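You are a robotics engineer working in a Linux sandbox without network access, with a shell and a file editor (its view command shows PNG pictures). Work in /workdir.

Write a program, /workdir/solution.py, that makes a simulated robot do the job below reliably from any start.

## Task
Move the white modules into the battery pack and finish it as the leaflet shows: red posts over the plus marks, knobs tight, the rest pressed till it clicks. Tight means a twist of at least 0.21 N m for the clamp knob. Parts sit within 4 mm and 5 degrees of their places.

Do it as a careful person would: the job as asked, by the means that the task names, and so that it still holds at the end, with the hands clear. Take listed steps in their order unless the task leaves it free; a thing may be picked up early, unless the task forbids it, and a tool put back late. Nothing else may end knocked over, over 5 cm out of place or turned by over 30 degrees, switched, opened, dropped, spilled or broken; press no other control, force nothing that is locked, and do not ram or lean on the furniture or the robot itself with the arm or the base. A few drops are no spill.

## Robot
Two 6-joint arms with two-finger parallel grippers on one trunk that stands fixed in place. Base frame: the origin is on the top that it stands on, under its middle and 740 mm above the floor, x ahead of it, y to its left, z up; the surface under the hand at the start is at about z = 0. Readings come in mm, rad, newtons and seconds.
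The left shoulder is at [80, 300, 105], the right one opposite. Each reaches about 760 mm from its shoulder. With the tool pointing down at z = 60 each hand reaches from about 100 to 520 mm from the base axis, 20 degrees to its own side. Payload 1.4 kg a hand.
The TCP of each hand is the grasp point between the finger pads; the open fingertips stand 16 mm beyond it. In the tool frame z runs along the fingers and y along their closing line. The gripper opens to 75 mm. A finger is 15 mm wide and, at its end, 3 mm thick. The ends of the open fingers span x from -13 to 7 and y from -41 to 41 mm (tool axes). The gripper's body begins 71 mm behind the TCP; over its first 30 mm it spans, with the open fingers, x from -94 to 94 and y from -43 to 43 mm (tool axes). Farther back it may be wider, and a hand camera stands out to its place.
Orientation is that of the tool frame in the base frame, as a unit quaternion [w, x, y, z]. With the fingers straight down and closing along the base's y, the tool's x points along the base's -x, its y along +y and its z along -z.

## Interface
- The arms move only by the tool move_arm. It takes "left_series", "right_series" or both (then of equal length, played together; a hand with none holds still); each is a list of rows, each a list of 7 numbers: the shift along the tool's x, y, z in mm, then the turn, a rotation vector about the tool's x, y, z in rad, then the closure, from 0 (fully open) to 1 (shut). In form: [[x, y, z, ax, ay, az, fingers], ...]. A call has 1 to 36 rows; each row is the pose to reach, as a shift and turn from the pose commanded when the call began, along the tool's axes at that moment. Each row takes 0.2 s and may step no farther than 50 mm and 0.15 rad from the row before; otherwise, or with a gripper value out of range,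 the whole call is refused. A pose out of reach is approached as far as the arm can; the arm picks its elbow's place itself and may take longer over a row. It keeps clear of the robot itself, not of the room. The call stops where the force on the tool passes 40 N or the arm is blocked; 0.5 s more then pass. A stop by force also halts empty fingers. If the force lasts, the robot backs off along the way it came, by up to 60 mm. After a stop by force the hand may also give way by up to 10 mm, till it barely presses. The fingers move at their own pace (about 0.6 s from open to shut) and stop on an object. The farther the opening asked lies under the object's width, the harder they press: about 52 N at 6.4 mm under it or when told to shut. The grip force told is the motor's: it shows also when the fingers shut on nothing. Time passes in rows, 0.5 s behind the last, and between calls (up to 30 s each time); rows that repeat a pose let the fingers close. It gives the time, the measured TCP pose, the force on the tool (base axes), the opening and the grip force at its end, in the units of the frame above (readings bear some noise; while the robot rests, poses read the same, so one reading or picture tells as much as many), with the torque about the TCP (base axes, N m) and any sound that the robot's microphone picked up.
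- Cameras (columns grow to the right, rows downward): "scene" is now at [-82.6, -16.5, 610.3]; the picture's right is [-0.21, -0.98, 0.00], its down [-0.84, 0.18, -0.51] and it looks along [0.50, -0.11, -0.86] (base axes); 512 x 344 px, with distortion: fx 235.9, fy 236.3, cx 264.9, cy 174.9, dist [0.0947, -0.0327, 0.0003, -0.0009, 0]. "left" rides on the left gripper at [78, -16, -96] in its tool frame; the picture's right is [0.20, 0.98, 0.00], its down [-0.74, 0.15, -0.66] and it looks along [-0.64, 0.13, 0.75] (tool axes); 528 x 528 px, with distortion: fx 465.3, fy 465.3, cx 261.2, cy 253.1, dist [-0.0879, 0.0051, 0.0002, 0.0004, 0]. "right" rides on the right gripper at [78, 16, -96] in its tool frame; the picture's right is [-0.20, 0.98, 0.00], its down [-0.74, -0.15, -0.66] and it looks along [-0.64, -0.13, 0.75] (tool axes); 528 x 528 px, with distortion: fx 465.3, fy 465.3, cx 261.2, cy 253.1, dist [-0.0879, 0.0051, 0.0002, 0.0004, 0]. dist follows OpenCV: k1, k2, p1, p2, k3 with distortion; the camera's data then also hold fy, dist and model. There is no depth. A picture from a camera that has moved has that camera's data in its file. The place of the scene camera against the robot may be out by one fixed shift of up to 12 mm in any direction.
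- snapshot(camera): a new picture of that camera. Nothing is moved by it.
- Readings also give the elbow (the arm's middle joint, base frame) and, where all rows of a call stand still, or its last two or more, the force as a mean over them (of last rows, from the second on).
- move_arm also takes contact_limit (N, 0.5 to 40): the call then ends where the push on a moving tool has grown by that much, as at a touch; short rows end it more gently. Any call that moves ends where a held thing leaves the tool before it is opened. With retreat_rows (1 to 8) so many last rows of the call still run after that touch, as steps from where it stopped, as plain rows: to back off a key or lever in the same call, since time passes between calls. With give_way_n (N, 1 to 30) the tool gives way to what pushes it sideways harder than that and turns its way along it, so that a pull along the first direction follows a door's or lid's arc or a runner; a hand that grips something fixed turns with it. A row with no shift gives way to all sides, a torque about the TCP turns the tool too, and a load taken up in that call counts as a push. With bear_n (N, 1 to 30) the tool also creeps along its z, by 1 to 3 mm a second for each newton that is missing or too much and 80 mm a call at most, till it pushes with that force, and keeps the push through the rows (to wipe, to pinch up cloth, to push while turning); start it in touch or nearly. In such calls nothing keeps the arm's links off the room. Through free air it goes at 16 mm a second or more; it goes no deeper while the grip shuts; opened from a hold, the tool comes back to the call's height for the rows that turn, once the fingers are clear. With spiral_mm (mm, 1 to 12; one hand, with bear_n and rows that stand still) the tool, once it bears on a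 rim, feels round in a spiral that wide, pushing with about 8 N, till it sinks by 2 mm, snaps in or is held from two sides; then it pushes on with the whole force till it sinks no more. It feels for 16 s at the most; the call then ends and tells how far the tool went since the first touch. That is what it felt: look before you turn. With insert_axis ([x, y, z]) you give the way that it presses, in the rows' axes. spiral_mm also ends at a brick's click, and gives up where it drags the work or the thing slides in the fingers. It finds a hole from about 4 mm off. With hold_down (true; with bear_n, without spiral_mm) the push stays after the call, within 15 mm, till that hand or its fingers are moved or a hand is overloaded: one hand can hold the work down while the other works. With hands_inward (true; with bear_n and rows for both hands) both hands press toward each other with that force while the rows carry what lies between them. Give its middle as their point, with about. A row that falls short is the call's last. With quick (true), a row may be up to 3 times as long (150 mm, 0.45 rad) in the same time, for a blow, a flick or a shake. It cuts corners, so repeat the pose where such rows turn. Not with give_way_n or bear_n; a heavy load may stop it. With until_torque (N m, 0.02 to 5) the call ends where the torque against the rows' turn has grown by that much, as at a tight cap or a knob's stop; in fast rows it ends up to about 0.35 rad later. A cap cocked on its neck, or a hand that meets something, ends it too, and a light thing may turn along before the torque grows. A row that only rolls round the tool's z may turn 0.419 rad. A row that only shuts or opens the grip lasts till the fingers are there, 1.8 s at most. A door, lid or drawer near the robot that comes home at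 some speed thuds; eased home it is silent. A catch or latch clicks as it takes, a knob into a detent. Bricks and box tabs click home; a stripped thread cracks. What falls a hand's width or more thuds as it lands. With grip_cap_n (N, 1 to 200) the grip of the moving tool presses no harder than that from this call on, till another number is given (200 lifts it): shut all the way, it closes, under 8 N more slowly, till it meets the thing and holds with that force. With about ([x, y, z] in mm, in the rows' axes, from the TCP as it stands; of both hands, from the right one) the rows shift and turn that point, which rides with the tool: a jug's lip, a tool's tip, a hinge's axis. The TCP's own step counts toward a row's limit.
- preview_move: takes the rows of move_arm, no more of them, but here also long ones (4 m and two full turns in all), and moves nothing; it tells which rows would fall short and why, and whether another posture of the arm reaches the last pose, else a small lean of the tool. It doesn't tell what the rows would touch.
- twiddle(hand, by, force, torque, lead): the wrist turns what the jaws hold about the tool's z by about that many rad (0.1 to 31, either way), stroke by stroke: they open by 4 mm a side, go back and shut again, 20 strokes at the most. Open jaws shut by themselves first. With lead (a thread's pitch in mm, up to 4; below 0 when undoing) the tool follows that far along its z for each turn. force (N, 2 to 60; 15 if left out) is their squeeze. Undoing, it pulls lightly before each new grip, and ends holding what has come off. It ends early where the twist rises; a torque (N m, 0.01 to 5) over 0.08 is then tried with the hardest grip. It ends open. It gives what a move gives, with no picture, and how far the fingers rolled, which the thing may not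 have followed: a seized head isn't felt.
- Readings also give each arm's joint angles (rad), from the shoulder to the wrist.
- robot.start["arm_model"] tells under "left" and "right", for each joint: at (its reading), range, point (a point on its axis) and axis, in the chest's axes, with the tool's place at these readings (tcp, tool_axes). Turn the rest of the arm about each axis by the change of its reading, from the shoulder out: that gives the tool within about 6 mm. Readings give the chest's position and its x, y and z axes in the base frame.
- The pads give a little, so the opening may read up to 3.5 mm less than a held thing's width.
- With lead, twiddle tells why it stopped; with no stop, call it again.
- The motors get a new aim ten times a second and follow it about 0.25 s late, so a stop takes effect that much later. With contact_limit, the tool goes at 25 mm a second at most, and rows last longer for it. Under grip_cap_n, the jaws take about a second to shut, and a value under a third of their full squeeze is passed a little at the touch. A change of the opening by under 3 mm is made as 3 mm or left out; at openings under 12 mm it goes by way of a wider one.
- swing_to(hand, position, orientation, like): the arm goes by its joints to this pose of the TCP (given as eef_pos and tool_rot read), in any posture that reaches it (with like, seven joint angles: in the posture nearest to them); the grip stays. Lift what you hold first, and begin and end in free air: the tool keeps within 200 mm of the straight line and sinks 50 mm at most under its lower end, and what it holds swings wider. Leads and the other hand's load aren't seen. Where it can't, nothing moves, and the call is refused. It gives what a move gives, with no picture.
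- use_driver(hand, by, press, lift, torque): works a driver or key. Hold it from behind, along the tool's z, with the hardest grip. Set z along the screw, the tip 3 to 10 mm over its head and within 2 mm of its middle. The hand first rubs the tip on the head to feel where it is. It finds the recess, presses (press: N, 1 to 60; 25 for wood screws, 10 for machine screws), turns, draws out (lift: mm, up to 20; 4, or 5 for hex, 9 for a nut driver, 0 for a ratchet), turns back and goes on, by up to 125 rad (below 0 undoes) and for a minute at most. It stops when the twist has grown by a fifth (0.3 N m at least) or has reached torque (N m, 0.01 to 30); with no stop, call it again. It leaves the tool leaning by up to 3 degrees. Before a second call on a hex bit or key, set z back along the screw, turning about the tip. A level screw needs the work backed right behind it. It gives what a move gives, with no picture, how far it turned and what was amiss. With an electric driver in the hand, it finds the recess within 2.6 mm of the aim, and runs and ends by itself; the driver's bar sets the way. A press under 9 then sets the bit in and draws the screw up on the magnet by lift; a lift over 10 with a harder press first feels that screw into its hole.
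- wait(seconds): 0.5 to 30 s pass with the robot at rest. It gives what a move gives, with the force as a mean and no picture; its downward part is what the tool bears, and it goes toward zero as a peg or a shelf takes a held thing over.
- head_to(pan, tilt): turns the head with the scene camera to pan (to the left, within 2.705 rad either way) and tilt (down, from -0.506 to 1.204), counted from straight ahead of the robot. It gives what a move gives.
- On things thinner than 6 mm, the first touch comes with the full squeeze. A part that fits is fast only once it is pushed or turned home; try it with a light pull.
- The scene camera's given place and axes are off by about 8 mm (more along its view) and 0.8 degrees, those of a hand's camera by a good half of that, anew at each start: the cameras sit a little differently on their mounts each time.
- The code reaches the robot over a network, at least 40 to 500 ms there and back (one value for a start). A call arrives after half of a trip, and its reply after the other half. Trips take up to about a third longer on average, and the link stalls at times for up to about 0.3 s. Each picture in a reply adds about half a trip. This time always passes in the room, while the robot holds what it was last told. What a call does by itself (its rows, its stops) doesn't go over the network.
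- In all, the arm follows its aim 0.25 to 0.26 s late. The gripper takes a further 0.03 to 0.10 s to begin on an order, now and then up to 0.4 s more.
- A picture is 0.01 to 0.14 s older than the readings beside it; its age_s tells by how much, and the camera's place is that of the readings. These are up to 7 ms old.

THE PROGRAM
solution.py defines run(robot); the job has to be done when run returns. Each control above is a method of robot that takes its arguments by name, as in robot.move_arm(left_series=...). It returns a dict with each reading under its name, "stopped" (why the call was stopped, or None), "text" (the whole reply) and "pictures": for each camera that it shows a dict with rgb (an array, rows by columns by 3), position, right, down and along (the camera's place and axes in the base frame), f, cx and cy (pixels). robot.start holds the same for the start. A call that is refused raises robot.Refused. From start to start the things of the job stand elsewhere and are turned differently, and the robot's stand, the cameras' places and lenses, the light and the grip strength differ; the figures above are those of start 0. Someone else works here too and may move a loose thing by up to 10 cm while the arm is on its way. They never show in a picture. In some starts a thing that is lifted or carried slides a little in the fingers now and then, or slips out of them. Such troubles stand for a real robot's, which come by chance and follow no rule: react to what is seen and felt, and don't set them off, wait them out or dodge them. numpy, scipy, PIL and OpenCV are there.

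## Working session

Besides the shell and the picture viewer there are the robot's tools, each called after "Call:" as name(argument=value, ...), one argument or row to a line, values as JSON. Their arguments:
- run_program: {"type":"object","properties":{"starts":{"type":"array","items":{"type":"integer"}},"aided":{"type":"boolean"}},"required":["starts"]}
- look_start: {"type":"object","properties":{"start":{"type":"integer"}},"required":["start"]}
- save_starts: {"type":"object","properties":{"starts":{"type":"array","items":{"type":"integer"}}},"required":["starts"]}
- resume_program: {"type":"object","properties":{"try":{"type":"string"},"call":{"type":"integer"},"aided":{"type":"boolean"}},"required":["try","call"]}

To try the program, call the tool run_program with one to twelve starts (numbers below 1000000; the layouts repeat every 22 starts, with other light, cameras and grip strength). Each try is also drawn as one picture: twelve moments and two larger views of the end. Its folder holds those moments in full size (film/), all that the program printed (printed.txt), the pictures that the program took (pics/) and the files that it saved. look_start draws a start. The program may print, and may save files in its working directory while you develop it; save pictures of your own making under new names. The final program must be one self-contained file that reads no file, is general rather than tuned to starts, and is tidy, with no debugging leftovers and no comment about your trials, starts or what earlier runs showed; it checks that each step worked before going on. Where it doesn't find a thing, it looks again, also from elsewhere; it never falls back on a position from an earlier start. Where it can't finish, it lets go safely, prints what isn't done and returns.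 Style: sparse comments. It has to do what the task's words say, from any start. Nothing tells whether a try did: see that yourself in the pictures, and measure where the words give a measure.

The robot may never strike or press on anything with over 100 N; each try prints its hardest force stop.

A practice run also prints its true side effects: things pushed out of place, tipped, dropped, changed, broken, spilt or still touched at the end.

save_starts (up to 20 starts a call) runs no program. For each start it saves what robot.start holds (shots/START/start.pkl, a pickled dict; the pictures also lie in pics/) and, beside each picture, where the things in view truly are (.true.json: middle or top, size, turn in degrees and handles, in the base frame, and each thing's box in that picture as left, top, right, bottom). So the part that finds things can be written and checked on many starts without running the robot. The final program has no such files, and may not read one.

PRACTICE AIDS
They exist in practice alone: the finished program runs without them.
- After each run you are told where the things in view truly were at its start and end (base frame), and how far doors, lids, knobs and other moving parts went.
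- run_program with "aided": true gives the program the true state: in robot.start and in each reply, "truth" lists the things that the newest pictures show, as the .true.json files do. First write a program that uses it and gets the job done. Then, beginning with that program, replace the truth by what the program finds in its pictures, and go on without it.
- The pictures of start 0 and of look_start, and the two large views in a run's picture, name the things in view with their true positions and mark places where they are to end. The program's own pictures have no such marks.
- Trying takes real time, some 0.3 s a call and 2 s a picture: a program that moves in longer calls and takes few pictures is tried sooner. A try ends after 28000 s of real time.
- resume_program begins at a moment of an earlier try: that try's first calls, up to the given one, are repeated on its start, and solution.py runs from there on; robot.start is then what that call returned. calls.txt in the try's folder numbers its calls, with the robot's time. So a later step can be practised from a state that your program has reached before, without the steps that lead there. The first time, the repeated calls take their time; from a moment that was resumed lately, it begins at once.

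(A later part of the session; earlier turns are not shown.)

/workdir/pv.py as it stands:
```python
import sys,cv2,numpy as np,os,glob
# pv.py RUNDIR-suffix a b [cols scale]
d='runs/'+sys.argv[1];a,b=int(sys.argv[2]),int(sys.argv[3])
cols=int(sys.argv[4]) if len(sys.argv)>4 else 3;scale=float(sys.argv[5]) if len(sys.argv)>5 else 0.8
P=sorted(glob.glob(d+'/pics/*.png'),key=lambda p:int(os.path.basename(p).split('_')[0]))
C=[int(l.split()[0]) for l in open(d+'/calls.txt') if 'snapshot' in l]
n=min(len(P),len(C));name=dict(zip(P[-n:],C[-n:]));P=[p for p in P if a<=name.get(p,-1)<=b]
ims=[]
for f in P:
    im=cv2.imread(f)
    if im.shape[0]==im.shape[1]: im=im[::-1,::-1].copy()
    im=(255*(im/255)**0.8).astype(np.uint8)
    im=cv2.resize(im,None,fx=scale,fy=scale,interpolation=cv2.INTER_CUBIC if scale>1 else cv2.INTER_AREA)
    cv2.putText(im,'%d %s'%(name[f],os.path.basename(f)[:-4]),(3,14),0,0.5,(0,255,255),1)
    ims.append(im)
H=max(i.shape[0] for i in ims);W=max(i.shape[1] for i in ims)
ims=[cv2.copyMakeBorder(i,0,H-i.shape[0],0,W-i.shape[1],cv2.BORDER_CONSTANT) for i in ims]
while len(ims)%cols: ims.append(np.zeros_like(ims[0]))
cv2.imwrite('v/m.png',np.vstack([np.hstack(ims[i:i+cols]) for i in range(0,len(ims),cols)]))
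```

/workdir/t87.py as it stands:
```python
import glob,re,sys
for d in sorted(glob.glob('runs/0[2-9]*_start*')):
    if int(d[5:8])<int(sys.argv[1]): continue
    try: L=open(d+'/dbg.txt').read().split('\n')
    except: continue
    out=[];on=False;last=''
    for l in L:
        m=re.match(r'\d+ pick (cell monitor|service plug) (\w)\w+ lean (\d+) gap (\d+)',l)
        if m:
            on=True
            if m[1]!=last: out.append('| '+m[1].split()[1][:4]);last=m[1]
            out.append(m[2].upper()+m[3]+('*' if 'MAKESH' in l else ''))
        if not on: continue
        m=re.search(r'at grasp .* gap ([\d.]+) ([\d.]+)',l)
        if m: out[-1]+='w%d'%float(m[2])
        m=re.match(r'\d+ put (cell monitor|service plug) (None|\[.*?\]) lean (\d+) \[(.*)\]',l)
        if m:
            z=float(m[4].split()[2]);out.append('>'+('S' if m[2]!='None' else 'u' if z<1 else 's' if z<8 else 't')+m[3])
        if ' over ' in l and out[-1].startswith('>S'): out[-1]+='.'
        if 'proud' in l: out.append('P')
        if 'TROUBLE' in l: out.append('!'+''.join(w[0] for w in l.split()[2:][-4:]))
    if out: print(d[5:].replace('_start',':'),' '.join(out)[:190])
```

Call:
run_program(
  starts=[129,116,117,118,119,120],
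)

```text
start 129: the program ran to its end; ended at 2036 s after 881 calls; force stops 0; side effects: none; picture: runs/047_start129/film.png
truly, at the start (base frame, mm): pack chassis middle [227.0, 240.0, 42.0], turned -87.0 degrees; pack module middle [115.0, 504.0, 36.0], turned 86.0 degrees; pack module middle [58.0, 624.0, 36.0], turned 112.0 degrees; pack module middle [369.0, 480.0, 36.0], turned -102.0 degrees; cooling spacer middle [376.0, 18.0, 47.0], turned -95.0 degrees; cooling spacer middle [372.0, -25.0, 47.0], turned -95.0 degrees; cooling spacer middle [368.0, -69.0, 47.0], turned -95.0 degrees; cooling spacer middle [365.0, -113.0, 47.0], turned -95.0 degrees; cooling spacer middle [361.0, -157.0, 47.0], turned -95.0 degrees; clamp frame middle [388.0, 246.0, 18.0], turned -92.0 degrees; clamp knob middle [250.0, -171.0, 15.0], turned -180.0 degrees; clamp knob middle [-2.0, -99.0, 15.0], turned 113.0 degrees; busbar link middle [288.0, -287.0, 9.0], turned 46.0 degrees; busbar link middle [-9.0, 142.0, 9.0], turned 95.0 degrees; busbar link middle [212.0, -57.0, 9.0], turned -34.0 degrees; terminal cap middle [80.0, -89.0, 11.0], turned 77.0 degrees
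truly, at the end (base frame, mm): pack chassis middle [227.0, 240.0, 42.0], turned -87.0 degrees; pack module middle [250.0, 275.0, 46.0], turned 93.0 degrees; pack module middle [257.0, 143.0, 46.0], turned 93.0 degrees; pack module middle [254.0, 209.0, 46.0], turned -87.0 degrees; pack module middle [247.0, 341.0, 46.0], turned -87.0 degrees; cooling spacer middle [245.0, 373.0, 51.0], turned -87.0 degrees; cooling spacer middle [255.0, 175.0, 51.0], turned -87.0 degrees; cooling spacer middle [259.0, 109.0, 51.0], turned -88.0 degrees; cooling spacer middle [252.0, 241.0, 51.0], turned -88.0 degrees; cooling spacer middle [248.0, 307.0, 51.0], turned 93.0 degrees; clamp frame middle [252.0, 242.0, 72.0], turned -87.0 degrees; clamp knob middle [243.0, 401.0, 91.0], turned 29.0 degrees; clamp knob middle [260.0, 82.0, 91.0], turned 154.0 degrees; busbar link middle [208.0, 239.0, 80.0], turned 92.0 degrees; busbar link middle [291.0, 310.0, 80.0], turned 93.0 degrees; busbar link middle [298.0, 178.0, 80.0], turned -87.0 degrees
Mishap: the busbar link is not where it was
Mishap: stopped in row 13 (left hand): the held thing left the tool
The pack is finished.
881 calls 1913s {'move_arm': 1489, 'head_to': 14, 'snapshot': 182, 'swing_to': 4}

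start 116: the program ran to its end; ended at 2131 s after 847 calls; force stops 0; side effects: none; picture: runs/047_start116/film.png
truly, at the start (base frame, mm): pack chassis middle [258.0, 122.0, 42.0], turned 93.0 degrees; pack module middle [368.0, 396.0, 36.0], turned -77.0 degrees; pack module middle [208.0, 422.0, 36.0], turned -67.0 degrees; pack module middle [539.0, 421.0, 36.0], turned -112.0 degrees; pack module middle [352.0, 717.0, 36.0], turned 122.0 degrees; cooling spacer middle [440.0, -77.0, 47.0], turned -89.0 degrees; cooling spacer middle [441.0, -121.0, 47.0], turned -89.0 degrees; cooling spacer middle [441.0, -165.0, 47.0], turned -89.0 degrees; cooling spacer middle [442.0, -209.0, 47.0], turned -89.0 degrees; cooling spacer middle [443.0, -253.0, 47.0], turned -89.0 degrees; clamp frame middle [464.0, 134.0, 18.0], turned -89.0 degrees; clamp knob middle [333.0, -242.0, 15.0], turned -45.0 degrees; clamp knob middle [288.0, -168.0, 15.0], turned -64.0 degrees; busbar link middle [123.0, -149.0, 9.0], turned -138.0 degrees; busbar link middle [531.0, -344.0, 9.0], turned 71.0 degrees; busbar link middle [533.0, -63.0, 9.0], turned 88.0 degrees
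truly, at the end (base frame, mm): pack chassis middle [258.0, 123.0, 42.0], turned 93.0 degrees; pack module middle [237.0, 89.0, 46.0], turned -87.0 degrees; pack module middle [230.0, 220.0, 46.0], turned -87.0 degrees; pack module middle [233.0, 154.0, 46.0], turned 93.0 degrees; pack module middle [240.0, 22.0, 46.0], turned 93.0 degrees; cooling spacer middle [226.0, 253.0, 51.0], turned -88.0 degrees; cooling spacer middle [235.0, 122.0, 51.0], turned -87.0 degrees; cooling spacer middle [242.0, -11.0, 51.0], turned -86.0 degrees; cooling spacer middle [230.0, 187.0, 51.0], turned 93.0 degrees; cooling spacer middle [239.0, 55.0, 51.0], turned -86.0 degrees; clamp frame middle [235.0, 123.0, 72.0], turned -87.0 degrees; clamp knob middle [243.0, -39.0, 91.0], turned -28.0 degrees; clamp knob middle [226.0, 281.0, 91.0], turned 135.0 degrees; busbar link middle [195.0, 53.0, 80.0], turned -88.0 degrees; busbar link middle [277.0, 124.0, 80.0], turned 93.0 degrees; busbar link middle [188.0, 185.0, 80.0], turned 93.0 degrees
The pack is finished.
847 calls 1879s {'move_arm': 1483, 'head_to': 14, 'snapshot': 195, 'swing_to': 6}

start 117: the program ran to its end; ended at 2178 s after 857 calls; force stops 0; side effects: none; picture: runs/047_start117/film.png
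truly, at the start (base frame, mm): pack chassis middle [272.0, 122.0, 42.0], turned 89.0 degrees; pack module middle [199.0, 427.0, 36.0], turned -109.0 degrees; pack module middle [306.0, 401.0, 36.0], turned 3.0 degrees; pack module middle [437.0, 379.0, 36.0], turned -87.0 degrees; pack module middle [541.0, 487.0, 36.0], turned -91.0 degrees; cooling spacer middle [485.0, -73.0, 47.0], turned -95.0 degrees; cooling spacer middle [482.0, -117.0, 47.0], turned -95.0 degrees; cooling spacer middle [478.0, -161.0, 47.0], turned -95.0 degrees; cooling spacer middle [474.0, -205.0, 47.0], turned -95.0 degrees; cooling spacer middle [470.0, -249.0, 47.0], turned -95.0 degrees; clamp frame middle [476.0, 151.0, 18.0], turned -85.0 degrees; clamp knob middle [91.0, -100.0, 15.0], turned -37.0 degrees; clamp knob middle [321.0, -372.0, 15.0], turned -159.0 degrees; busbar link middle [261.0, -104.0, 9.0], turned -23.0 degrees; busbar link middle [259.0, -229.0, 9.0], turned -33.0 degrees; busbar link middle [357.0, -160.0, 9.0], turned -104.0 degrees
truly, at the end (base frame, mm): pack chassis middle [271.0, 122.0, 42.0], turned 89.0 degrees; pack module middle [248.0, 89.0, 46.0], turned -91.0 degrees; pack module middle [250.0, 221.0, 46.0], turned -91.0 degrees; pack module middle [248.0, 156.0, 46.0], turned 89.0 degrees; pack module middle [247.0, 23.0, 46.0], turned 89.0 degrees; cooling spacer middle [246.0, 57.0, 51.0], turned -90.0 degrees; cooling spacer middle [248.0, 188.0, 51.0], turned 89.0 degrees; cooling spacer middle [246.0, -9.0, 51.0], turned -90.0 degrees; cooling spacer middle [249.0, 253.0, 51.0], turned 89.0 degrees; cooling spacer middle [248.0, 123.0, 51.0], turned -90.0 degrees; clamp frame middle [249.0, 123.0, 72.0], turned -91.0 degrees; clamp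 knob middle [250.0, 282.0, 91.0], turned 8.0 degrees; clamp knob middle [245.0, -37.0, 91.0], turned -117.0 degrees; busbar link middle [290.0, 122.0, 80.0], turned -90.0 degrees; busbar link middle [203.0, 57.0, 80.0], turned 88.0 degrees; busbar link middle [205.0, 189.0, 80.0], turned -91.0 degrees
The pack is finished.
857 calls 1963s {'move_arm': 1554, 'head_to': 16, 'snapshot': 193, 'swing_to': 6}

start 118: the program ran to its end; ended at 2080 s after 852 calls; force stops 0; side effects: none; picture: runs/047_start118/film.png
truly, at the start (base frame, mm): pack chassis middle [277.0, -45.0, 42.0], turned -91.0 degrees; pack module middle [256.0, 189.0, 36.0], turned -87.0 degrees; pack module middle [188.0, 292.0, 36.0], turned -96.0 degrees; pack module middle [407.0, 219.0, 36.0], turned -81.0 degrees; pack module middle [540.0, 329.0, 36.0], turned 151.0 degrees; cooling spacer middle [490.0, -306.0, 47.0], turned -111.0 degrees; cooling spacer middle [474.0, -347.0, 47.0], turned -111.0 degrees; cooling spacer middle [458.0, -388.0, 47.0], turned -111.0 degrees; cooling spacer middle [441.0, -429.0, 47.0], turned -111.0 degrees; cooling spacer middle [425.0, -470.0, 47.0], turned -111.0 degrees; clamp frame middle [445.0, -27.0, 18.0], turned -89.0 degrees; clamp knob middle [110.0, -430.0, 15.0], turned 113.0 degrees; clamp knob middle [246.0, -374.0, 15.0], turned -18.0 degrees; busbar link middle [182.0, -289.0, 9.0], turned -179.0 degrees; busbar link middle [232.0, -527.0, 9.0], turned 177.0 degrees; busbar link middle [255.0, -296.0, 9.0], turned -92.0 degrees
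truly, at the end (base frame, mm): pack chassis middle [277.0, -45.0, 42.0], turned -91.0 degrees; pack module middle [303.0, 53.0, 46.0], turned -91.0 degrees; pack module middle [299.0, -144.0, 46.0], turned 89.0 degrees; pack module middle [300.0, -78.0, 46.0], turned -91.0 degrees; pack module middle [302.0, -13.0, 46.0], turned 89.0 degrees; cooling spacer middle [303.0, 87.0, 51.0], turned -91.0 degrees; cooling spacer middle [301.0, -45.0, 51.0], turned -91.0 degrees; cooling spacer middle [298.0, -177.0, 51.0], turned -91.0 degrees; cooling spacer middle [302.0, 20.0, 51.0], turned -91.0 degrees; cooling spacer middle [299.0, -110.0, 51.0], turned -91.0 degrees; clamp frame middle [302.0, -45.0, 72.0], turned -91.0 degrees; clamp knob middle [304.0, 115.0, 91.0], turned -129.0 degrees; clamp knob middle [297.0, -205.0, 91.0], turned -92.0 degrees; busbar link middle [345.0, 20.0, 80.0], turned -91.0 degrees; busbar link middle [258.0, -44.0, 80.0], turned -92.0 degrees; busbar link middle [342.0, -112.0, 80.0], turned -91.0 degrees
Mishap: the left arm touches something
Mishap: the left arm touches something
Mishap: the left arm touches something
Mishap: the service plug does not sit in its place
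The pack is finished.
852 calls 1956s {'move_arm': 1552, 'head_to': 15, 'snapshot': 173, 'swing_to': 5}

start 119: the program ran to its end; ended at 1807 s after 828 calls; force stops 0; side effects: none; picture: runs/047_start119/film.png
truly, at the start (base frame, mm): pack chassis middle [339.0, 79.0, 42.0], turned -91.0 degrees; pack module middle [221.0, 360.0, 36.0], turned -87.0 degrees; pack module middle [207.0, 456.0, 36.0], turned -92.0 degrees; pack module middle [495.0, 361.0, 36.0], turned -99.0 degrees; pack module middle [368.0, 448.0, 36.0], turned -77.0 degrees; cooling spacer middle [467.0, -149.0, 47.0], turned -89.0 degrees; cooling spacer middle [468.0, -193.0, 47.0], turned -89.0 degrees; cooling spacer middle [469.0, -237.0, 47.0], turned -89.0 degrees; cooling spacer middle [469.0, -281.0, 47.0], turned -89.0 degrees; cooling spacer middle [470.0, -325.0, 47.0], turned -89.0 degrees; clamp frame middle [509.0, 109.0, 18.0], turned -90.0 degrees; clamp knob middle [250.0, -267.0, 15.0], turned 83.0 degrees; clamp knob middle [155.0, -13.0, 15.0], turned 39.0 degrees; busbar link middle [326.0, -282.0, 9.0], turned 44.0 degrees; busbar link middle [449.0, -405.0, 9.0], turned 27.0 degrees; busbar link middle [181.0, -190.0, 9.0], turned 20.0 degrees
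truly, at the end (base frame, mm): pack chassis middle [339.0, 79.0, 42.0], turned -91.0 degrees; pack module middle [361.0, -20.0, 46.0], turned 89.0 degrees; pack module middle [365.0, 112.0, 46.0], turned 89.0 degrees; pack module middle [362.0, 46.0, 46.0], turned -91.0 degrees; pack module middle [365.0, 178.0, 46.0], turned -91.0 degrees; cooling spacer middle [361.0, -54.0, 51.0], turned -91.0 degrees; cooling spacer middle [365.0, 145.0, 51.0], turned 88.0 degrees; cooling spacer middle [365.0, 211.0, 51.0], turned 88.0 degrees; cooling spacer middle [364.0, 78.0, 51.0], turned -91.0 degrees; cooling spacer middle [362.0, 12.0, 51.0], turned -91.0 degrees; clamp frame middle [362.0, 80.0, 72.0], turned -91.0 degrees; clamp knob middle [360.0, -81.0, 91.0], turned 158.0 degrees; clamp knob middle [366.0, 239.0, 91.0], turned 50.0 degrees; busbar link middle [320.0, 80.0, 80.0], turned 88.0 degrees; busbar link middle [405.0, 12.0, 80.0], turned 89.0 degrees; busbar link middle [408.0, 144.0, 80.0], turned 90.0 degrees
The pack is finished.
828 calls 1747s {'move_arm': 1390, 'head_to': 15, 'snapshot': 156, 'swing_to': 6}

start 120: the program ran to its end; ended at 1674 s after 761 calls; force stops 0; side effects: none; picture: runs/047_start120/film.png
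truly, at the start (base frame, mm): pack chassis middle [280.0, 16.0, 42.0], turned 109.0 degrees; pack module middle [283.0, 264.0, 36.0], turned -84.0 degrees; pack module middle [278.0, 353.0, 36.0], turned -97.0 degrees; pack module middle [431.0, 257.0, 36.0], turned -94.0 degrees; pack module middle [432.0, 340.0, 36.0], turned -93.0 degrees; cooling spacer middle [454.0, -217.0, 47.0], turned -84.0 degrees; cooling spacer middle [459.0, -261.0, 47.0], turned -84.0 degrees; cooling spacer middle [464.0, -304.0, 47.0], turned -84.0 degrees; cooling spacer middle [469.0, -348.0, 47.0], turned -84.0 degrees; cooling spacer middle [473.0, -392.0, 47.0], turned -84.0 degrees; clamp frame middle [492.0, 11.0, 18.0], turned -87.0 degrees; clamp knob middle [106.0, -433.0, 15.0], turned -137.0 degrees; busbar link middle [377.0, -469.0, 9.0], turned 150.0 degrees; busbar link middle [44.0, -161.0, 9.0], turned -22.0 degrees; busbar link middle [313.0, -328.0, 9.0], turned 96.0 degrees; terminal cap middle [242.0, -543.0, 11.0], turned -51.0 degrees
truly, at the end (base frame, mm): pack chassis middle [280.0, 16.0, 42.0], turned 109.0 degrees; pack module middle [226.0, 103.0, 46.0], turned -71.0 degrees; pack module middle [268.0, -22.0, 46.0], turned -71.0 degrees; pack module middle [290.0, -84.0, 46.0], turned 109.0 degrees; pack module middle [247.0, 40.0, 46.0], turned 109.0 degrees; cooling spacer middle [300.0, -117.0, 51.0], turned -71.0 degrees; cooling spacer middle [279.0, -54.0, 51.0], turned -71.0 degrees; cooling spacer middle [258.0, 8.0, 51.0], turned -71.0 degrees; cooling spacer middle [216.0, 134.0, 51.0], turned -71.0 degrees; cooling spacer middle [237.0, 71.0, 51.0], turned -71.0 degrees; clamp frame middle [258.0, 9.0, 72.0], turned -72.0 degrees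; clamp knob middle [309.0, -143.0, 91.0], turned -52.0 degrees; clamp knob middle [206.0, 160.0, 91.0], turned 65.0 degrees; busbar link middle [238.0, -68.0, 80.0], turned -71.0 degrees; busbar link middle [298.0, 22.0, 80.0], turned -72.0 degrees; busbar link middle [196.0, 57.0, 80.0], turned -72.0 degrees
The pack is finished.
761 calls 1569s {'move_arm': 1254, 'head_to': 13, 'snapshot': 147, 'swing_to': 3}
```

```bash
cd /workdir; export OMP_NUM_THREADS=1 OPENBLAS_NUM_THREADS=1; python t87.py 47 | cut -c1-300; for s in 129 116 117 118 119 120; do echo == $s; grep -E "TROUBLE|KEYS|BASE NOT|NOT SEEN|sits|proud|File|perched|OPENING|LETDOWN|DISPROVED" runs/047_start$s/dbg.txt | cut -c1-260; done; ls runs/047_start118/film | tail -4; ls *.py | tr '\n' ' '
```

```text
047:116 | moni L0w56 >t1 L36w56 >s56 L0w56 >u0 L0w56 >S0. | plug L1w42 >t2 L38w47 >t37 R46w47 >u53 L0w16 >S1.
047:117 | moni L0w56 >t0 L36w56 >s56 L0w56 >u0 L0w56 >S1. | plug L40w42 >t40 L38w47 >s61 L10w16 >S10.
047:118 | moni R1w56 >t0 L42 !lats L42 !lats L42 !lats R0w56 >t0 L42w56 >s45 L0w21 >S1. | plug L47w42 >S40..... !siip R6w16 >S0.
047:119 | moni L30*w56 >t30 L36w56 >s56 L0w21 >S1. | plug L2w42 >t2 L38w47 >s63 L10w16 >S10....
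047:120 | moni L36w56 >s56 L12w56 >s12 L16w21 >S16. | plug L29w42 >t20 L38w47 >t37 L46w47 >u53 L0w16 >S1.
047:129 | moni L1w56 >t1 R36w56 >t33 R36w56 >t33 R42w56 >u48 L16w21 >S15. | plug L16*w42 >t17 L46w47 >u52 L0w16 >S1 !tltt L5w16 >S1.
== 129
549 KEYS {'heard': 'snap'}
557 perched busbar link 0.65 [ 211.2 -232.1   10.2] [-0.1  1.  -0. ] []
557 TROUBLE the busbar link is not where it was
586 KEYS {'heard': 'snap'}
628 KEYS {'heard': 'snap'}
656 KEYS {'heard': 'snap'}
680 KEYS {'heard': 'snap'}
716 LETDOWN 15.0 23.1
734 LETDOWN 16.2 24.3
788 KEYS {'heard': 'snap'}
843 TROUBLE stopped in row 13 (left hand): the held thing left the tool
847 perched service plug 0.21 [167.7 151.6  47.9] [-0.8  0.4  0.5] []
849 perched service plug 0.47 [170.5 158.3  45. ] [-1.   0.1  0. ] []
854 perched service plug 0.46 [162.3 161.4  44.4] [0.1 0.  1. ] [service plug]
875 KEYS {'heard': 'snap'}
== 116
57 BASE NOT SEEN
540 KEYS {'heard': 'snap'}
569 KEYS {'heard': 'snap'}
614 KEYS {'heard': 'snap'}
637 KEYS {'heard': 'snap'}
662 KEYS {'heard': 'snap'}
746 KEYS {'heard': 'snap'}
777 LETDOWN 8.2 12.0
840 KEYS {'heard': 'snap'}
== 117
585 KEYS {'heard': 'snap'}
613 KEYS {'heard': 'snap'}
639 KEYS {'heard': 'snap'}
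679 KEYS {'heard': 'snap'}
699 KEYS {'heard': 'snap'}
786 KEYS {'heard': 'snap'}
850 KEYS {'heard': 'snap'}
== 118
16 DISPROVED busbar link [ 256.2 -298.9    0.1]
41 DISPROVED busbar link [ 228.6 -529.8    0.1]
70 DISPROVED service plug [301.2 454.8  16.1]
538 KEYS {'heard': 'snap'}
561 KEYS {'heard': 'snap'}
602 KEYS {'heard': 'snap'}
623 KEYS {'heard': 'snap'}
646 KEYS {'heard': 'snap'}
671 KEYS {'the left forearm leant on something, up to 7 N': ''}
671 TROUBLE the left arm touches something
672 KEYS {'the left forearm leant on something, up to 9 N': ''}
673 KEYS {'the left forearm leant on something, up to 15 N': ''}
673 TROUBLE the left arm touches something
677 KEYS {'the left forearm leant on something, up to 22 N': ''}
677 TROUBLE the left arm touches something
737 KEYS {'heard': 'snap'}
812 KEYS {'heard': 'snap'}
816 sits [0.4 0.3 -0.7 | -5.4 -0.2 -0.6]
816 NOT SEEN SEATED
821 sits [-0.4 -1.0 -4.1 | -5.3 -2.0 -0.3]
821 NOT SEEN SEATED
823 sits [0.4 -0.3 -0.6 | -6.1 -0.2 -0.3]
823 TROUBLE the service plug does not sit in its place
832 KEYS {'heard': 'pop'}
845 KEYS {'heard': 'snap'}
== 119
12 DISPROVED cooling spacer [ 469.9 -148.9    6. ]
571 KEYS {'heard': 'snap'}
595 KEYS {'heard': 'snap'}
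624 KEYS {'heard': 'snap'}
646 KEYS {'heard': 'snap'}
666 KEYS {'heard': 'snap'}
725 KEYS {'heard': 'snap'}
822 KEYS {'heard': 'snap'}
== 120
509 KEYS {'heard': 'snap'}
533 KEYS {'heard': 'snap'}
555 KEYS {'heard': 'snap'}
578 KEYS {'heard': 'snap'}
603 KEYS {'heard': 'snap'}
668 KEYS {'heard': 'snap'}
704 LETDOWN 8.1 11.6
753 KEYS {'heard': 'snap'}
08_1139s.png
09_1406s.png
10_1756s.png
11_2080s.png
crop.py dev.py devw.py e1.py e2.py ed.py exp1.py exp2.py exp3.py exp4.py exp5.py final.py fitgeo.py fitshow.py kin0.py mkfinal.py mkfits.py mont.py parts0.py plot.py pv.py rp.py show.py sim.py sol_old.py solution.py stack.py t1.py t10.py t11.py t12.py t13.py t14.py t15.py t16.py t17.py t18.py t2.py t20.py t21.py t22.py t23.py t24.py t25.py t26.py t27.py t28.py t29.py t3.py t30.py t31.py t32.py t33.py t34.py t35.py t36.py t37.py t38.py t39.py t4.py t40.py t41.py t42.py t43.py t44.py t45.py t46.py t47.py t48.py t49.py t5.py t50.py t51.py t52.py t53.py t54.py t6.py t60.py t61.py t62.py t63.py t64.py t65.py t66.py t67.py t68.py t69.py t7.py t70.py t71.py t72.py t73.py t74.py t75.py t76.py t77.py t78.py t79.py t8.py t80.py t81.py t82.py t83.py t84.py t85.py t86.py t87.py t88.py t89.py t9.py t90.py t91.py t92.py t93.py t94.py x_explore_old.py 
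```

```bash
cd /workdir; cat > ends.py <<'E'
import sys,cv2,glob,numpy as np
# the large end views of several runs
ims=[]
for d in sorted(glob.glob('runs/%s_*'%sys.argv[1])):
    im=cv2.imread(d+'/film.png');ims.append(im)
print(ims[0].shape)
E
python ends.py 047; ls runs/047_start118/film
```

```text
(1000, 1280, 3)
00_0s.png
01_53s.png
02_101s.png
03_172s.png
04_287s.png
05_448s.png
06_734s.png
07_908s.png
08_1139s.png
09_1406s.png
10_1756s.png
11_2080s.png
```

View /workdir/runs/047_start118/film.png

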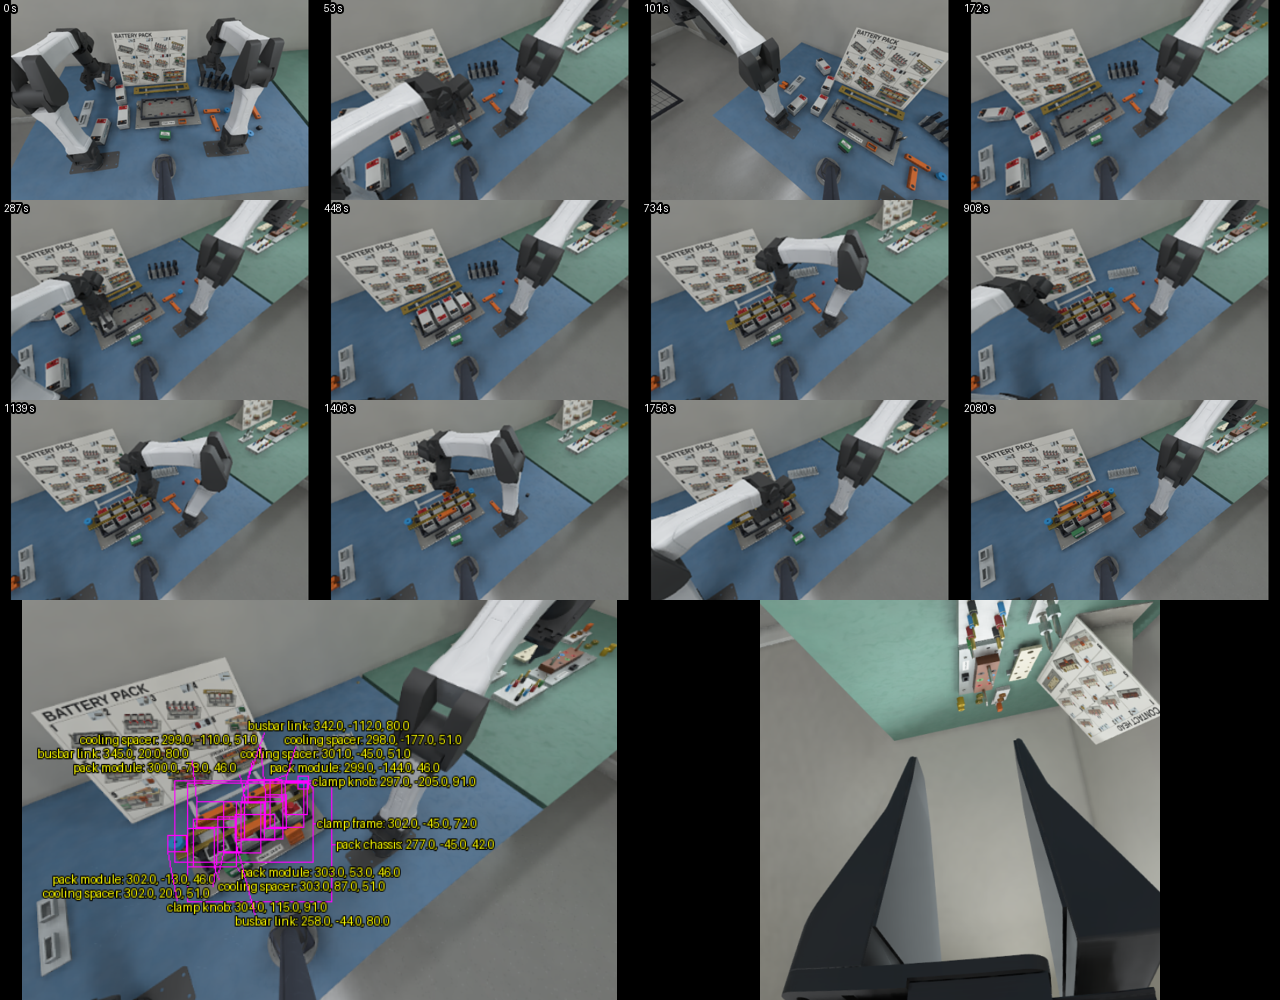

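```bash
cd /workdir; export OMP_NUM_THREADS=1 OPENBLAS_NUM_THREADS=1; cat t78.py; sed -n '/^646/,/^700/p' runs/047_start118/dbg.txt | cut -c1-200; grep -n "leant" runs/0[2-4]*/dbg.txt | cut -c1-150
```

```text
import sys;A=sys.argv[1:];sys.argv=['x']
exec(open('rp.py').read())
d='runs/'+A[0];job=load(d+'/ck_%s.pkl'%A[1],None);C=pickle.load(open(d+'/log.pkl','rb'))[1];W=job.world;P=job.planner
for n in map(int,A[3:]):
    h=A[2];r=C[n-1][2];q=joints_of(h,r[h+'_joint angles']);fr=W.links(h,q)
    print(n,q/DEG,r['text'][-300:] if 'leant' in r['text'] else '')
    for k,(sh,at) in enumerate(list(zip(LINKS,fr))+[(CASING,fr[-1])]):
        g=sorted((gap_between(sh,at,t.shape,t.T,80),str(t)) for t in W.things)[:2]
        print('  ',k,at[:3,3],'low %.0f'%apply(at,sh.hull)[:,2].min(),[(round(a),b) for a,b in g])
    print('   berth',berth(h,q[None],60))
646 KEYS {'heard': 'snap'}
646 press 12 [260.6  52.9  96.1] ['snap']
650 ---
650 costs [11.1]
650 pick cell monitor right lean 1 gap 75 [115.3 -13.4  10.4] 
657 at grasp [-0.0 0.2 0.2 | -0.1 -0.1 0.1] gap 55.1 56.4
659 ---
659 put cell monitor None lean 0 [141.3  27.7  10.9]
665 over [0.7 -3.9 0.0 | 0.0 0.1 0.1] down [-0.7 1.1 0.6 | -0.0 -0.5 0.5] []
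668 ---
668 costs [5.6]
670 pick cell monitor left lean 42 gap 75 [140.4  27.4  10.9] 
671 KEYS {'the left forearm leant on something, up to 7 N': ''}
671 TROUBLE the left arm touches something
672 KEYS {'the left forearm leant on something, up to 9 N': ''}
672 ---
672 costs [8.1]
672 pick cell monitor left lean 42 gap 75 [140.4  27.4  10.9] 
673 KEYS {'the left forearm leant on something, up to 15 N': ''}
673 TROUBLE the left arm touches something
674 ---
674 costs [10.6]
674 pick cell monitor left lean 42 gap 75 [140.4  27.4  10.9] 
677 KEYS {'the left forearm leant on something, up to 22 N': ''}
677 TROUBLE the left arm touches something
678 ---
678 costs [11.1]
679 pick cell monitor right lean 0 gap 75 [143.   26.7   9.9] 
687 at grasp [-0.5 1.1 -0.3 | -0.0 -0.1 -0.0] gap 55.1 56.4
689 ---
689 put cell monitor None lean 0 [ 114.6 -110.    10.9]
694 over [1.6 -6.3 -0.7 | -0.0 -0.1 -0.1] down [-1.6 0.7 0.9 | 0.1 -0.1 0.5] []
697 ---
697 costs [5.5]
698 pick cell monitor left lean 42 gap 75 [ 113.7 -111.6   10.9] 
706 at grasp [-1.2 0.0 -0.4 | 0.2 -0.1 0.0] gap 55.1 56.4
708 ---
708 put cell monitor None lean 45 [282.1 409.6   6.6]
711 load 0.31 [-1.4 -0.6 -2.5 | 0.9 -3.1 0.3]
713 load 0.27 [-0.2 0.0 -0.1 | -0.1 -0.5 0.0]
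716 over [0.0 -0.3 12.4 | 0.0 -0.0 0.0] down [-1.1 1.7 1.2 | 0.3 0.5 -0.1] []
719 ---
719 costs [0.1]
719 pick cell monitor left lean 0 gap 42 [281.4 408.7   6.6] 
726 at grasp [-0.3 -0.3 1.1 | -0.0 0.1 -0.0] gap 21.2 21.8
728 ---
728 put cell monitor [-75. -94.  12.] lean 1 [209.6  31.   11.3]
734 over [-0.4 -0.5 11.1 | -0.3 0.0 0.2] down [0.1 -1.2 1.5 | -0.3 0.2 -0.0] []
735 press 8 [208.3  30.6  62. ] []
736 press 12 [207.6  30.8  62.2] []
737 KEYS {'heard': 'snap'}
737 press 16 [206.7  30.5  61.5] ['snap']
741 ---
743 search ['service plug'] [280. 460.   0.]
743 costs [6.6]
743 pick service plug left lean 47 gap 52 [299.9 454.6  14.9] 
750 at grasp [-0.5 0.6 -0.1 | -0.0 -0.2 0.2] gap 41.0 42.1
752 load 0.47 [1.8 0.3 1.3 | -0.0 4.2 -0.5]
752 ---
752 put service plug [ 75. -94.  12.] lean 40 [ 205.1 -118.9   11.5]
761 over [-0.9 0.3 12.6 | -0.1 -0.1 0.0] down [0.6 0.5 8.6 | 1.9 -0.1 -0.4] []
762 press 8 [ 189.7 -118.2   49.8] []
763 press 12 [ 189.6 -117.4   50. ] []
764 press 16 [ 189.4 -116.5   49.9] []
765 press 20 [ 189.6 -114.9   49. ] []
766 press 24 [ 189.5 -114.    46.4] []
767 press 28 [ 190.1 -113.3   45.3] []
776 over [0.8 -0.3 12.2 | 0.0 -0.2 -0.0] down [-0.2 2.6 8.1 | 1.4 -0.3 0.1] []
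777 press 8 [ 190.9 -117.6   49.8] []
778 press 12 [ 191.2 -116.8   49.9] []
779 press 16 [ 190.9 -116.5   50.1] []
780 press 20 [ 190.9 -115.8   50.1] []
781 press 24 [ 191.  -113.7   47.5] []
782 press 28 [ 190.8 -113.1   45.3] []
787 over [-0.2 -0.0 11.6 | 0.2 0.0 -0.0] down [-0.1 1.8 7.8 | 1.1 -0.2 0.1] []
788 press 8 [ 190.7 -117.6   50.1] []
789 press 12 [ 190.6 -116.8   50. ] []
790 press 16 [ 190.5 -116.1   50.1] []
791 press 20 [ 190.3 -114.7   49.1] []
792 press 24 [ 190.1 -113.8   46.8] []
793 press 28 [ 190.2 -113.    45.3] []
798 over [-0.0 -1.5 13.4 | 0.2 0.1 -0.1] down [0.4 -0.6 8.1 | 1.2 -0.4 0.1] []
799 press 8 [ 188.1 -118.    50.3] []
800 press 12 [ 188.  -117.5   50.6] []
801 press 16 [ 188.1 -116.9   50.2] []
802 press 20 [ 188.  -115.1   49.4] []
803 press 24 [ 188.1 -114.2   47.3] []
804 press 28 [ 187.7 -113.5   45.4] []
809 over [-0.2 1.3 12.4 | -0.1 0.0 -0.1] down [-0.3 5.5 6.1 | 1.6 -0.1 0.1] []
810 press 8 [ 194.5 -117.1   46.3] []
811 press 12 [ 194.2 -116.5   45.5] []
812 KEYS {'heard': 'snap'}
812 press 16 [ 194.2 -115.5   42. ] ['snap']
816 sees True 0.62 [0.3 -0.5 -0.7 | -0.0 5.4 -0.6]
816 sits [0.4 0.3 -0.7 | -5.4 -0.2 -0.6]
816 NOT SEEN SEATED
821 sits [-0.4 -1.0 -4.1 | -5.3 -2.0 -0.3]
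821 NOT SEEN SEATED
823 sits [0.4 -0.3 -0.6 | -6.1 -0.2 -0.3]
823 TROUBLE the service plug does not sit in its place
824 ---
824 costs [0.2]
824 pick service plug right lean 6 gap 27 [ 203.9 -120.    11. ] 
831 at grasp [-0.1 -0.2 -1.9 | -0.4 -0.2 0.0] gap 15.1 16.8
832 KEYS {'heard': 'pop'}
833 ---
833 put service plug [ 75. -94.  12.] lean 0 [ 204.2 -119.5   11.5]
839 helper 0.58 [0.2 -0.0 0.1 | 0.0 -0.1 0.2]
841 over [0.1 0.8 12.2 | 0.1 -0.0 0.3] down [-1.3 -0.1 4.2 | 0.1 0.1 0.3] []
842 press 8 [ 204.7 -117.    71.9] []
843 press 12 [ 205.  -117.1   71.5] []
844 press 16 [ 204.8 -117.4   70.6] []
845 KEYS {'heard': 'snap'}
845 press 20 [ 204.8 -117.7   66.8] ['snap']
runs/035_start68/dbg.txt:267:729 KEYS {'left hand out of reach, approached as far as the arm can': "row 6 (row 6: the arm would meet the robot's body;
runs/035_start68/dbg.txt:268:730 KEYS {'the left forearm leant on something, up to 9 N': ''}
runs/036_start93/dbg.txt:217:560 KEYS {'the right forearm leant on something, up to 14 N': ''}
runs/036_start93/dbg.txt:218:562 KEYS {'the right forearm leant on something, up to 14 N': ''}
runs/036_start93/dbg.txt:219:563 KEYS {'the right forearm leant on something, up to 13 N': ''}
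runs/036_start93/dbg.txt:220:564 KEYS {'the right forearm leant on something, up to 12 N': ''}
runs/036_start93/dbg.txt:221:565 KEYS {'the right forearm leant on something, up to 24 N': ''}
runs/036_start93/dbg.txt:222:566 KEYS {'the right forearm leant on something, up to 18 N': ''}
runs/036_start93/dbg.txt:224:567 KEYS {'the right forearm leant on something, up to 6 N': ''}
runs/037_start30/dbg.txt:1252:2883 KEYS {'left hand out of reach, approached as far as the arm can': "row 33 (row 33: the arm would meet the robot's b
runs/037_start30/dbg.txt:1253:2884 KEYS {'the left forearm leant on something, up to 20 N': ''}
runs/037_start30/dbg.txt:1255:2885 KEYS {'the left forearm leant on something, up to 5 N': ''}
runs/037_start30/dbg.txt:1597:3376 KEYS {'the left wrist leant on something, up to 5 N': ''}
runs/039_start106/dbg.txt:244:666 KEYS {'the left forearm leant on something, up to 6 N': ''}
runs/039_start106/dbg.txt:246:667 KEYS {'the left forearm leant on something, up to 5 N': ''}
runs/039_start106/dbg.txt:250:673 KEYS {'the left forearm leant on something, up to 6 N': ''}
runs/039_start106/dbg.txt:252:674 KEYS {'the left forearm leant on something, up to 5 N': ''}
runs/039_start106/dbg.txt:256:682 KEYS {'the left forearm leant on something, up to 9 N': ''}
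runs/039_start106/dbg.txt:258:683 KEYS {'the left forearm leant on something, up to 7 N': ''}
runs/039_start109/dbg.txt:326:817 KEYS {'the left forearm leant on something, up to 8 N': ''}
runs/039_start109/dbg.txt:331:821 KEYS {'the left forearm leant on something, up to 9 N': ''}
runs/045_start111/dbg.txt:262:688 KEYS {'the right forearm leant on something, up to 17 N': ''}
runs/047_start118/dbg.txt:267:671 KEYS {'the left forearm leant on something, up to 7 N': ''}
runs/047_start118/dbg.txt:269:672 KEYS {'the left forearm leant on something, up to 9 N': ''}
runs/047_start118/dbg.txt:273:673 KEYS {'the left forearm leant on something, up to 15 N': ''}
runs/047_start118/dbg.txt:278:677 KEYS {'the left forearm leant on something, up to 22 N': ''}
```

```bash
cd /workdir; export OMP_NUM_THREADS=1 OPENBLAS_NUM_THREADS=1; python t78.py 047_start118 668 left 671 672 673 677 | cut -c1-200;  python t78.py 045_start111 $(ls runs/045_start111/ck_*.pkl | sed 's/.*ck_//;s/.pkl//' | sort -n | awk '$1<688' | tail -1) right 688 | cut -c1-200; sed -n '/^668/,/^678/p' runs/047_start118/calls.txt | cut -c1-150; python pv.py 047_start118 668 678 2 1.0; ls runs/047_start118/film
```

```text
671 [-100.78  -19.88  136.88   52.2   -40.69  -66.52] 988, 1.309, 1.593, 0.003]
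right_elbow: [62.0, -307.2, 369.1]
left joints allow a turn about the tool's z of: [0.175, -0.698]
the left forearm leant on something, up to 7 N
chest position: [0.1, -0.0, 105.0]
chest axes: [[1.0, 0.0, 0.0], [0.0, 1.0, 0.0], [0.0, 0.0, 1.0]]
head pan, tilt: [-0.6, 1.002]
   0 [ 60. 300. 105.] low 0 [(80, 'black cap'), (80, 'busbar link')]
   1 [ 56.32 280.34 105.  ] low 66 [(80, 'black cap'), (80, 'busbar link')]
   2 [ 72.85 368.6  353.26] low 245 [(80, 'black cap'), (80, 'busbar link')]
   3 [ 27.7  127.53 294.35] low 183 [(80, 'black cap'), (80, 'busbar link')]
   4 [ 23.91 107.3  223.27] low 169 [(80, 'black cap'), (80, 'busbar link')]
   5 [ 23.91 107.3  223.27] low 147 [(80, 'black cap'), (80, 'busbar link')]
   6 [92.16 68.64 70.17] low 67 [(80, 'black cap'), (80, 'busbar link')]
   berth [39.55]
672 [-100.61  -21.2   121.93   68.41  -40.58  -65.78] 988, 1.309, 1.593, 0.003]
right_elbow: [62.0, -307.2, 369.1]
left joints allow a turn about the tool's z of: [0.698, -0.873]
the left forearm leant on something, up to 9 N
chest position: [0.1, -0.0, 105.0]
chest axes: [[1.0, 0.0, 0.0], [0.0, 1.0, 0.0], [0.0, 0.0, 1.0]]
head pan, tilt: [-0.6, 1.002]
   0 [ 60. 300. 105.] low 0 [(80, 'black cap'), (80, 'busbar link')]
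   1 [ 56.38 280.33 105.  ] low 65 [(80, 'black cap'), (80, 'busbar link')]
   2 [ 73.67 374.23 351.13] low 298 [(80, 'black cap'), (80, 'busbar link')]
   3 [ 28.04 126.46 363.3 ] low 252 [(80, 'black cap'), (80, 'busbar link')]
   4 [ 24.3  106.14 292.24] low 238 [(80, 'black cap'), (80, 'busbar link')]
   5 [ 24.3  106.14 292.24] low 216 [(80, 'black cap'), (80, 'busbar link')]
   6 [ 92.61  68.05 139.03] low 136 [(80, 'black cap'), (80, 'busbar link')]
   berth [62.54]
673 [-101.7   -20.11  136.99   51.51  -40.18  -67.32] 88, 1.309, 1.593, 0.003]
right_elbow: [62.0, -307.2, 369.1]
left joints allow a turn about the tool's z of: [0.349, -0.873]
the left forearm leant on something, up to 15 N
chest position: [0.1, -0.0, 105.0]
chest axes: [[1.0, 0.0, 0.0], [0.0, 1.0, 0.0], [0.0, 0.0, 1.0]]
head pan, tilt: [-0.6, 1.002]
   0 [ 60. 300. 105.] low 0 [(80, 'black cap'), (80, 'busbar link')]
   1 [ 56.  280.4 105. ] low 66 [(80, 'black cap'), (80, 'busbar link')]
   2 [ 74.14 369.36 352.9 ] low 245 [(80, 'black cap'), (80, 'busbar link')]
   3 [ 25.12 128.93 294.48] low 183 [(80, 'black cap'), (80, 'busbar link')]
   4 [ 20.81 107.79 223.7 ] low 169 [(80, 'black cap'), (80, 'busbar link')]
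   5 [ 20.81 107.79 223.7 ] low 147 [(80, 'black cap'), (80, 'busbar link')]
   6 [86.3  65.49 70.35] low 67 [(80, 'black cap'), (80, 'busbar link')]
   berth [35.62]
677 [-94.08 -16.5  142.38  37.41 -37.83 -58.38] 88, 1.309, 1.593, 0.003]
right_elbow: [62.0, -307.2, 369.1]
left joints allow a turn about the tool's z of: [0.524, -0.873]
the left forearm leant on something, up to 22 N
chest position: [0.1, -0.0, 105.0]
chest axes: [[1.0, 0.0, 0.0], [0.0, 1.0, 0.0], [0.0, 0.0, 1.0]]
head pan, tilt: [-0.6, 1.002]
   0 [ 60. 300. 105.] low 0 [(80, 'black cap'), (80, 'busbar link')]
   1 [ 58.64 280.05 105.  ] low 67 [(80, 'black cap'), (80, 'busbar link')]
   2 [ 63.74 354.87 358.12] low 211 [(80, 'black cap'), (80, 'busbar link')]
   3 [ 47.87 122.18 262.06] low 150 [(80, 'black cap'), (80, 'busbar link')]
   4 [ 45.98  94.47 193.47] low 138 [(80, 'black cap'), (80, 'busbar link')]
   5 [ 45.98  94.47 193.47] low 117 [(80, 'black cap'), (80, 'busbar link')]
   6 [112.12  53.25  40.11] low 37 [(70, 'cell monitor'), (80, 'black cap')]
   berth [26.81]
688 [ 95.63 -17.7  144.21  35.18  41.38  59.42]  0.614, 2.293, 1.037]
right_elbow: [65.9, -360.1, 357.0]
right joints allow a turn about the tool's z of: [0.873, -0.524]
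the right forearm leant on something, up to 17 N
chest position: [-0.1, -0.0, 105.2]
chest axes: [[1.0, 0.0, 0.0], [0.0, 1.0, 0.0], [0.0, 0.0, 1.0]]
head pan, tilt: [-0.6, 1.002]
   0 [  60. -300.  105.] low 0 [(80, 'black cap'), (80, 'busbar link')]
   1 [  58.04 -280.1   105.  ] low 67 [(80, 'black cap'), (80, 'busbar link')]
   2 [  66.06 -361.41  356.04] low 209 [(80, 'black cap'), (80, 'busbar link')]
   3 [  43.17 -129.36  259.86] low 148 [(80, 'black cap'), (80, 'busbar link')]
   4 [ 40.26 -99.89 192.04] low 135 [(80, 'black cap'), (80, 'busbar link')]
   5 [ 40.26 -99.89 192.04] low 117 [(80, 'black cap'), (80, 'busbar link')]
   6 [117.55 -53.9   45.4 ] low 33 [(80, 'black cap'), (80, 'busbar link')]
   berth [27.4]
668 1639.8 s move_arm
669 1648.6 s move_arm
670 1650.3 s move_arm
671 1658.4 s move_arm
672 1662.0 s move_arm
673 1665.7 s move_arm
674 1669.3 s move_arm
675 1676.5 s move_arm
676 1676.7 s snapshot
677 1679.9 s move_arm
678 1684.5 s move_arm
00_0s.png
01_53s.png
02_101s.png
03_172s.png
04_287s.png
05_448s.png
06_734s.png
07_908s.png
08_1139s.png
09_1406s.png
10_1756s.png
11_2080s.png
```

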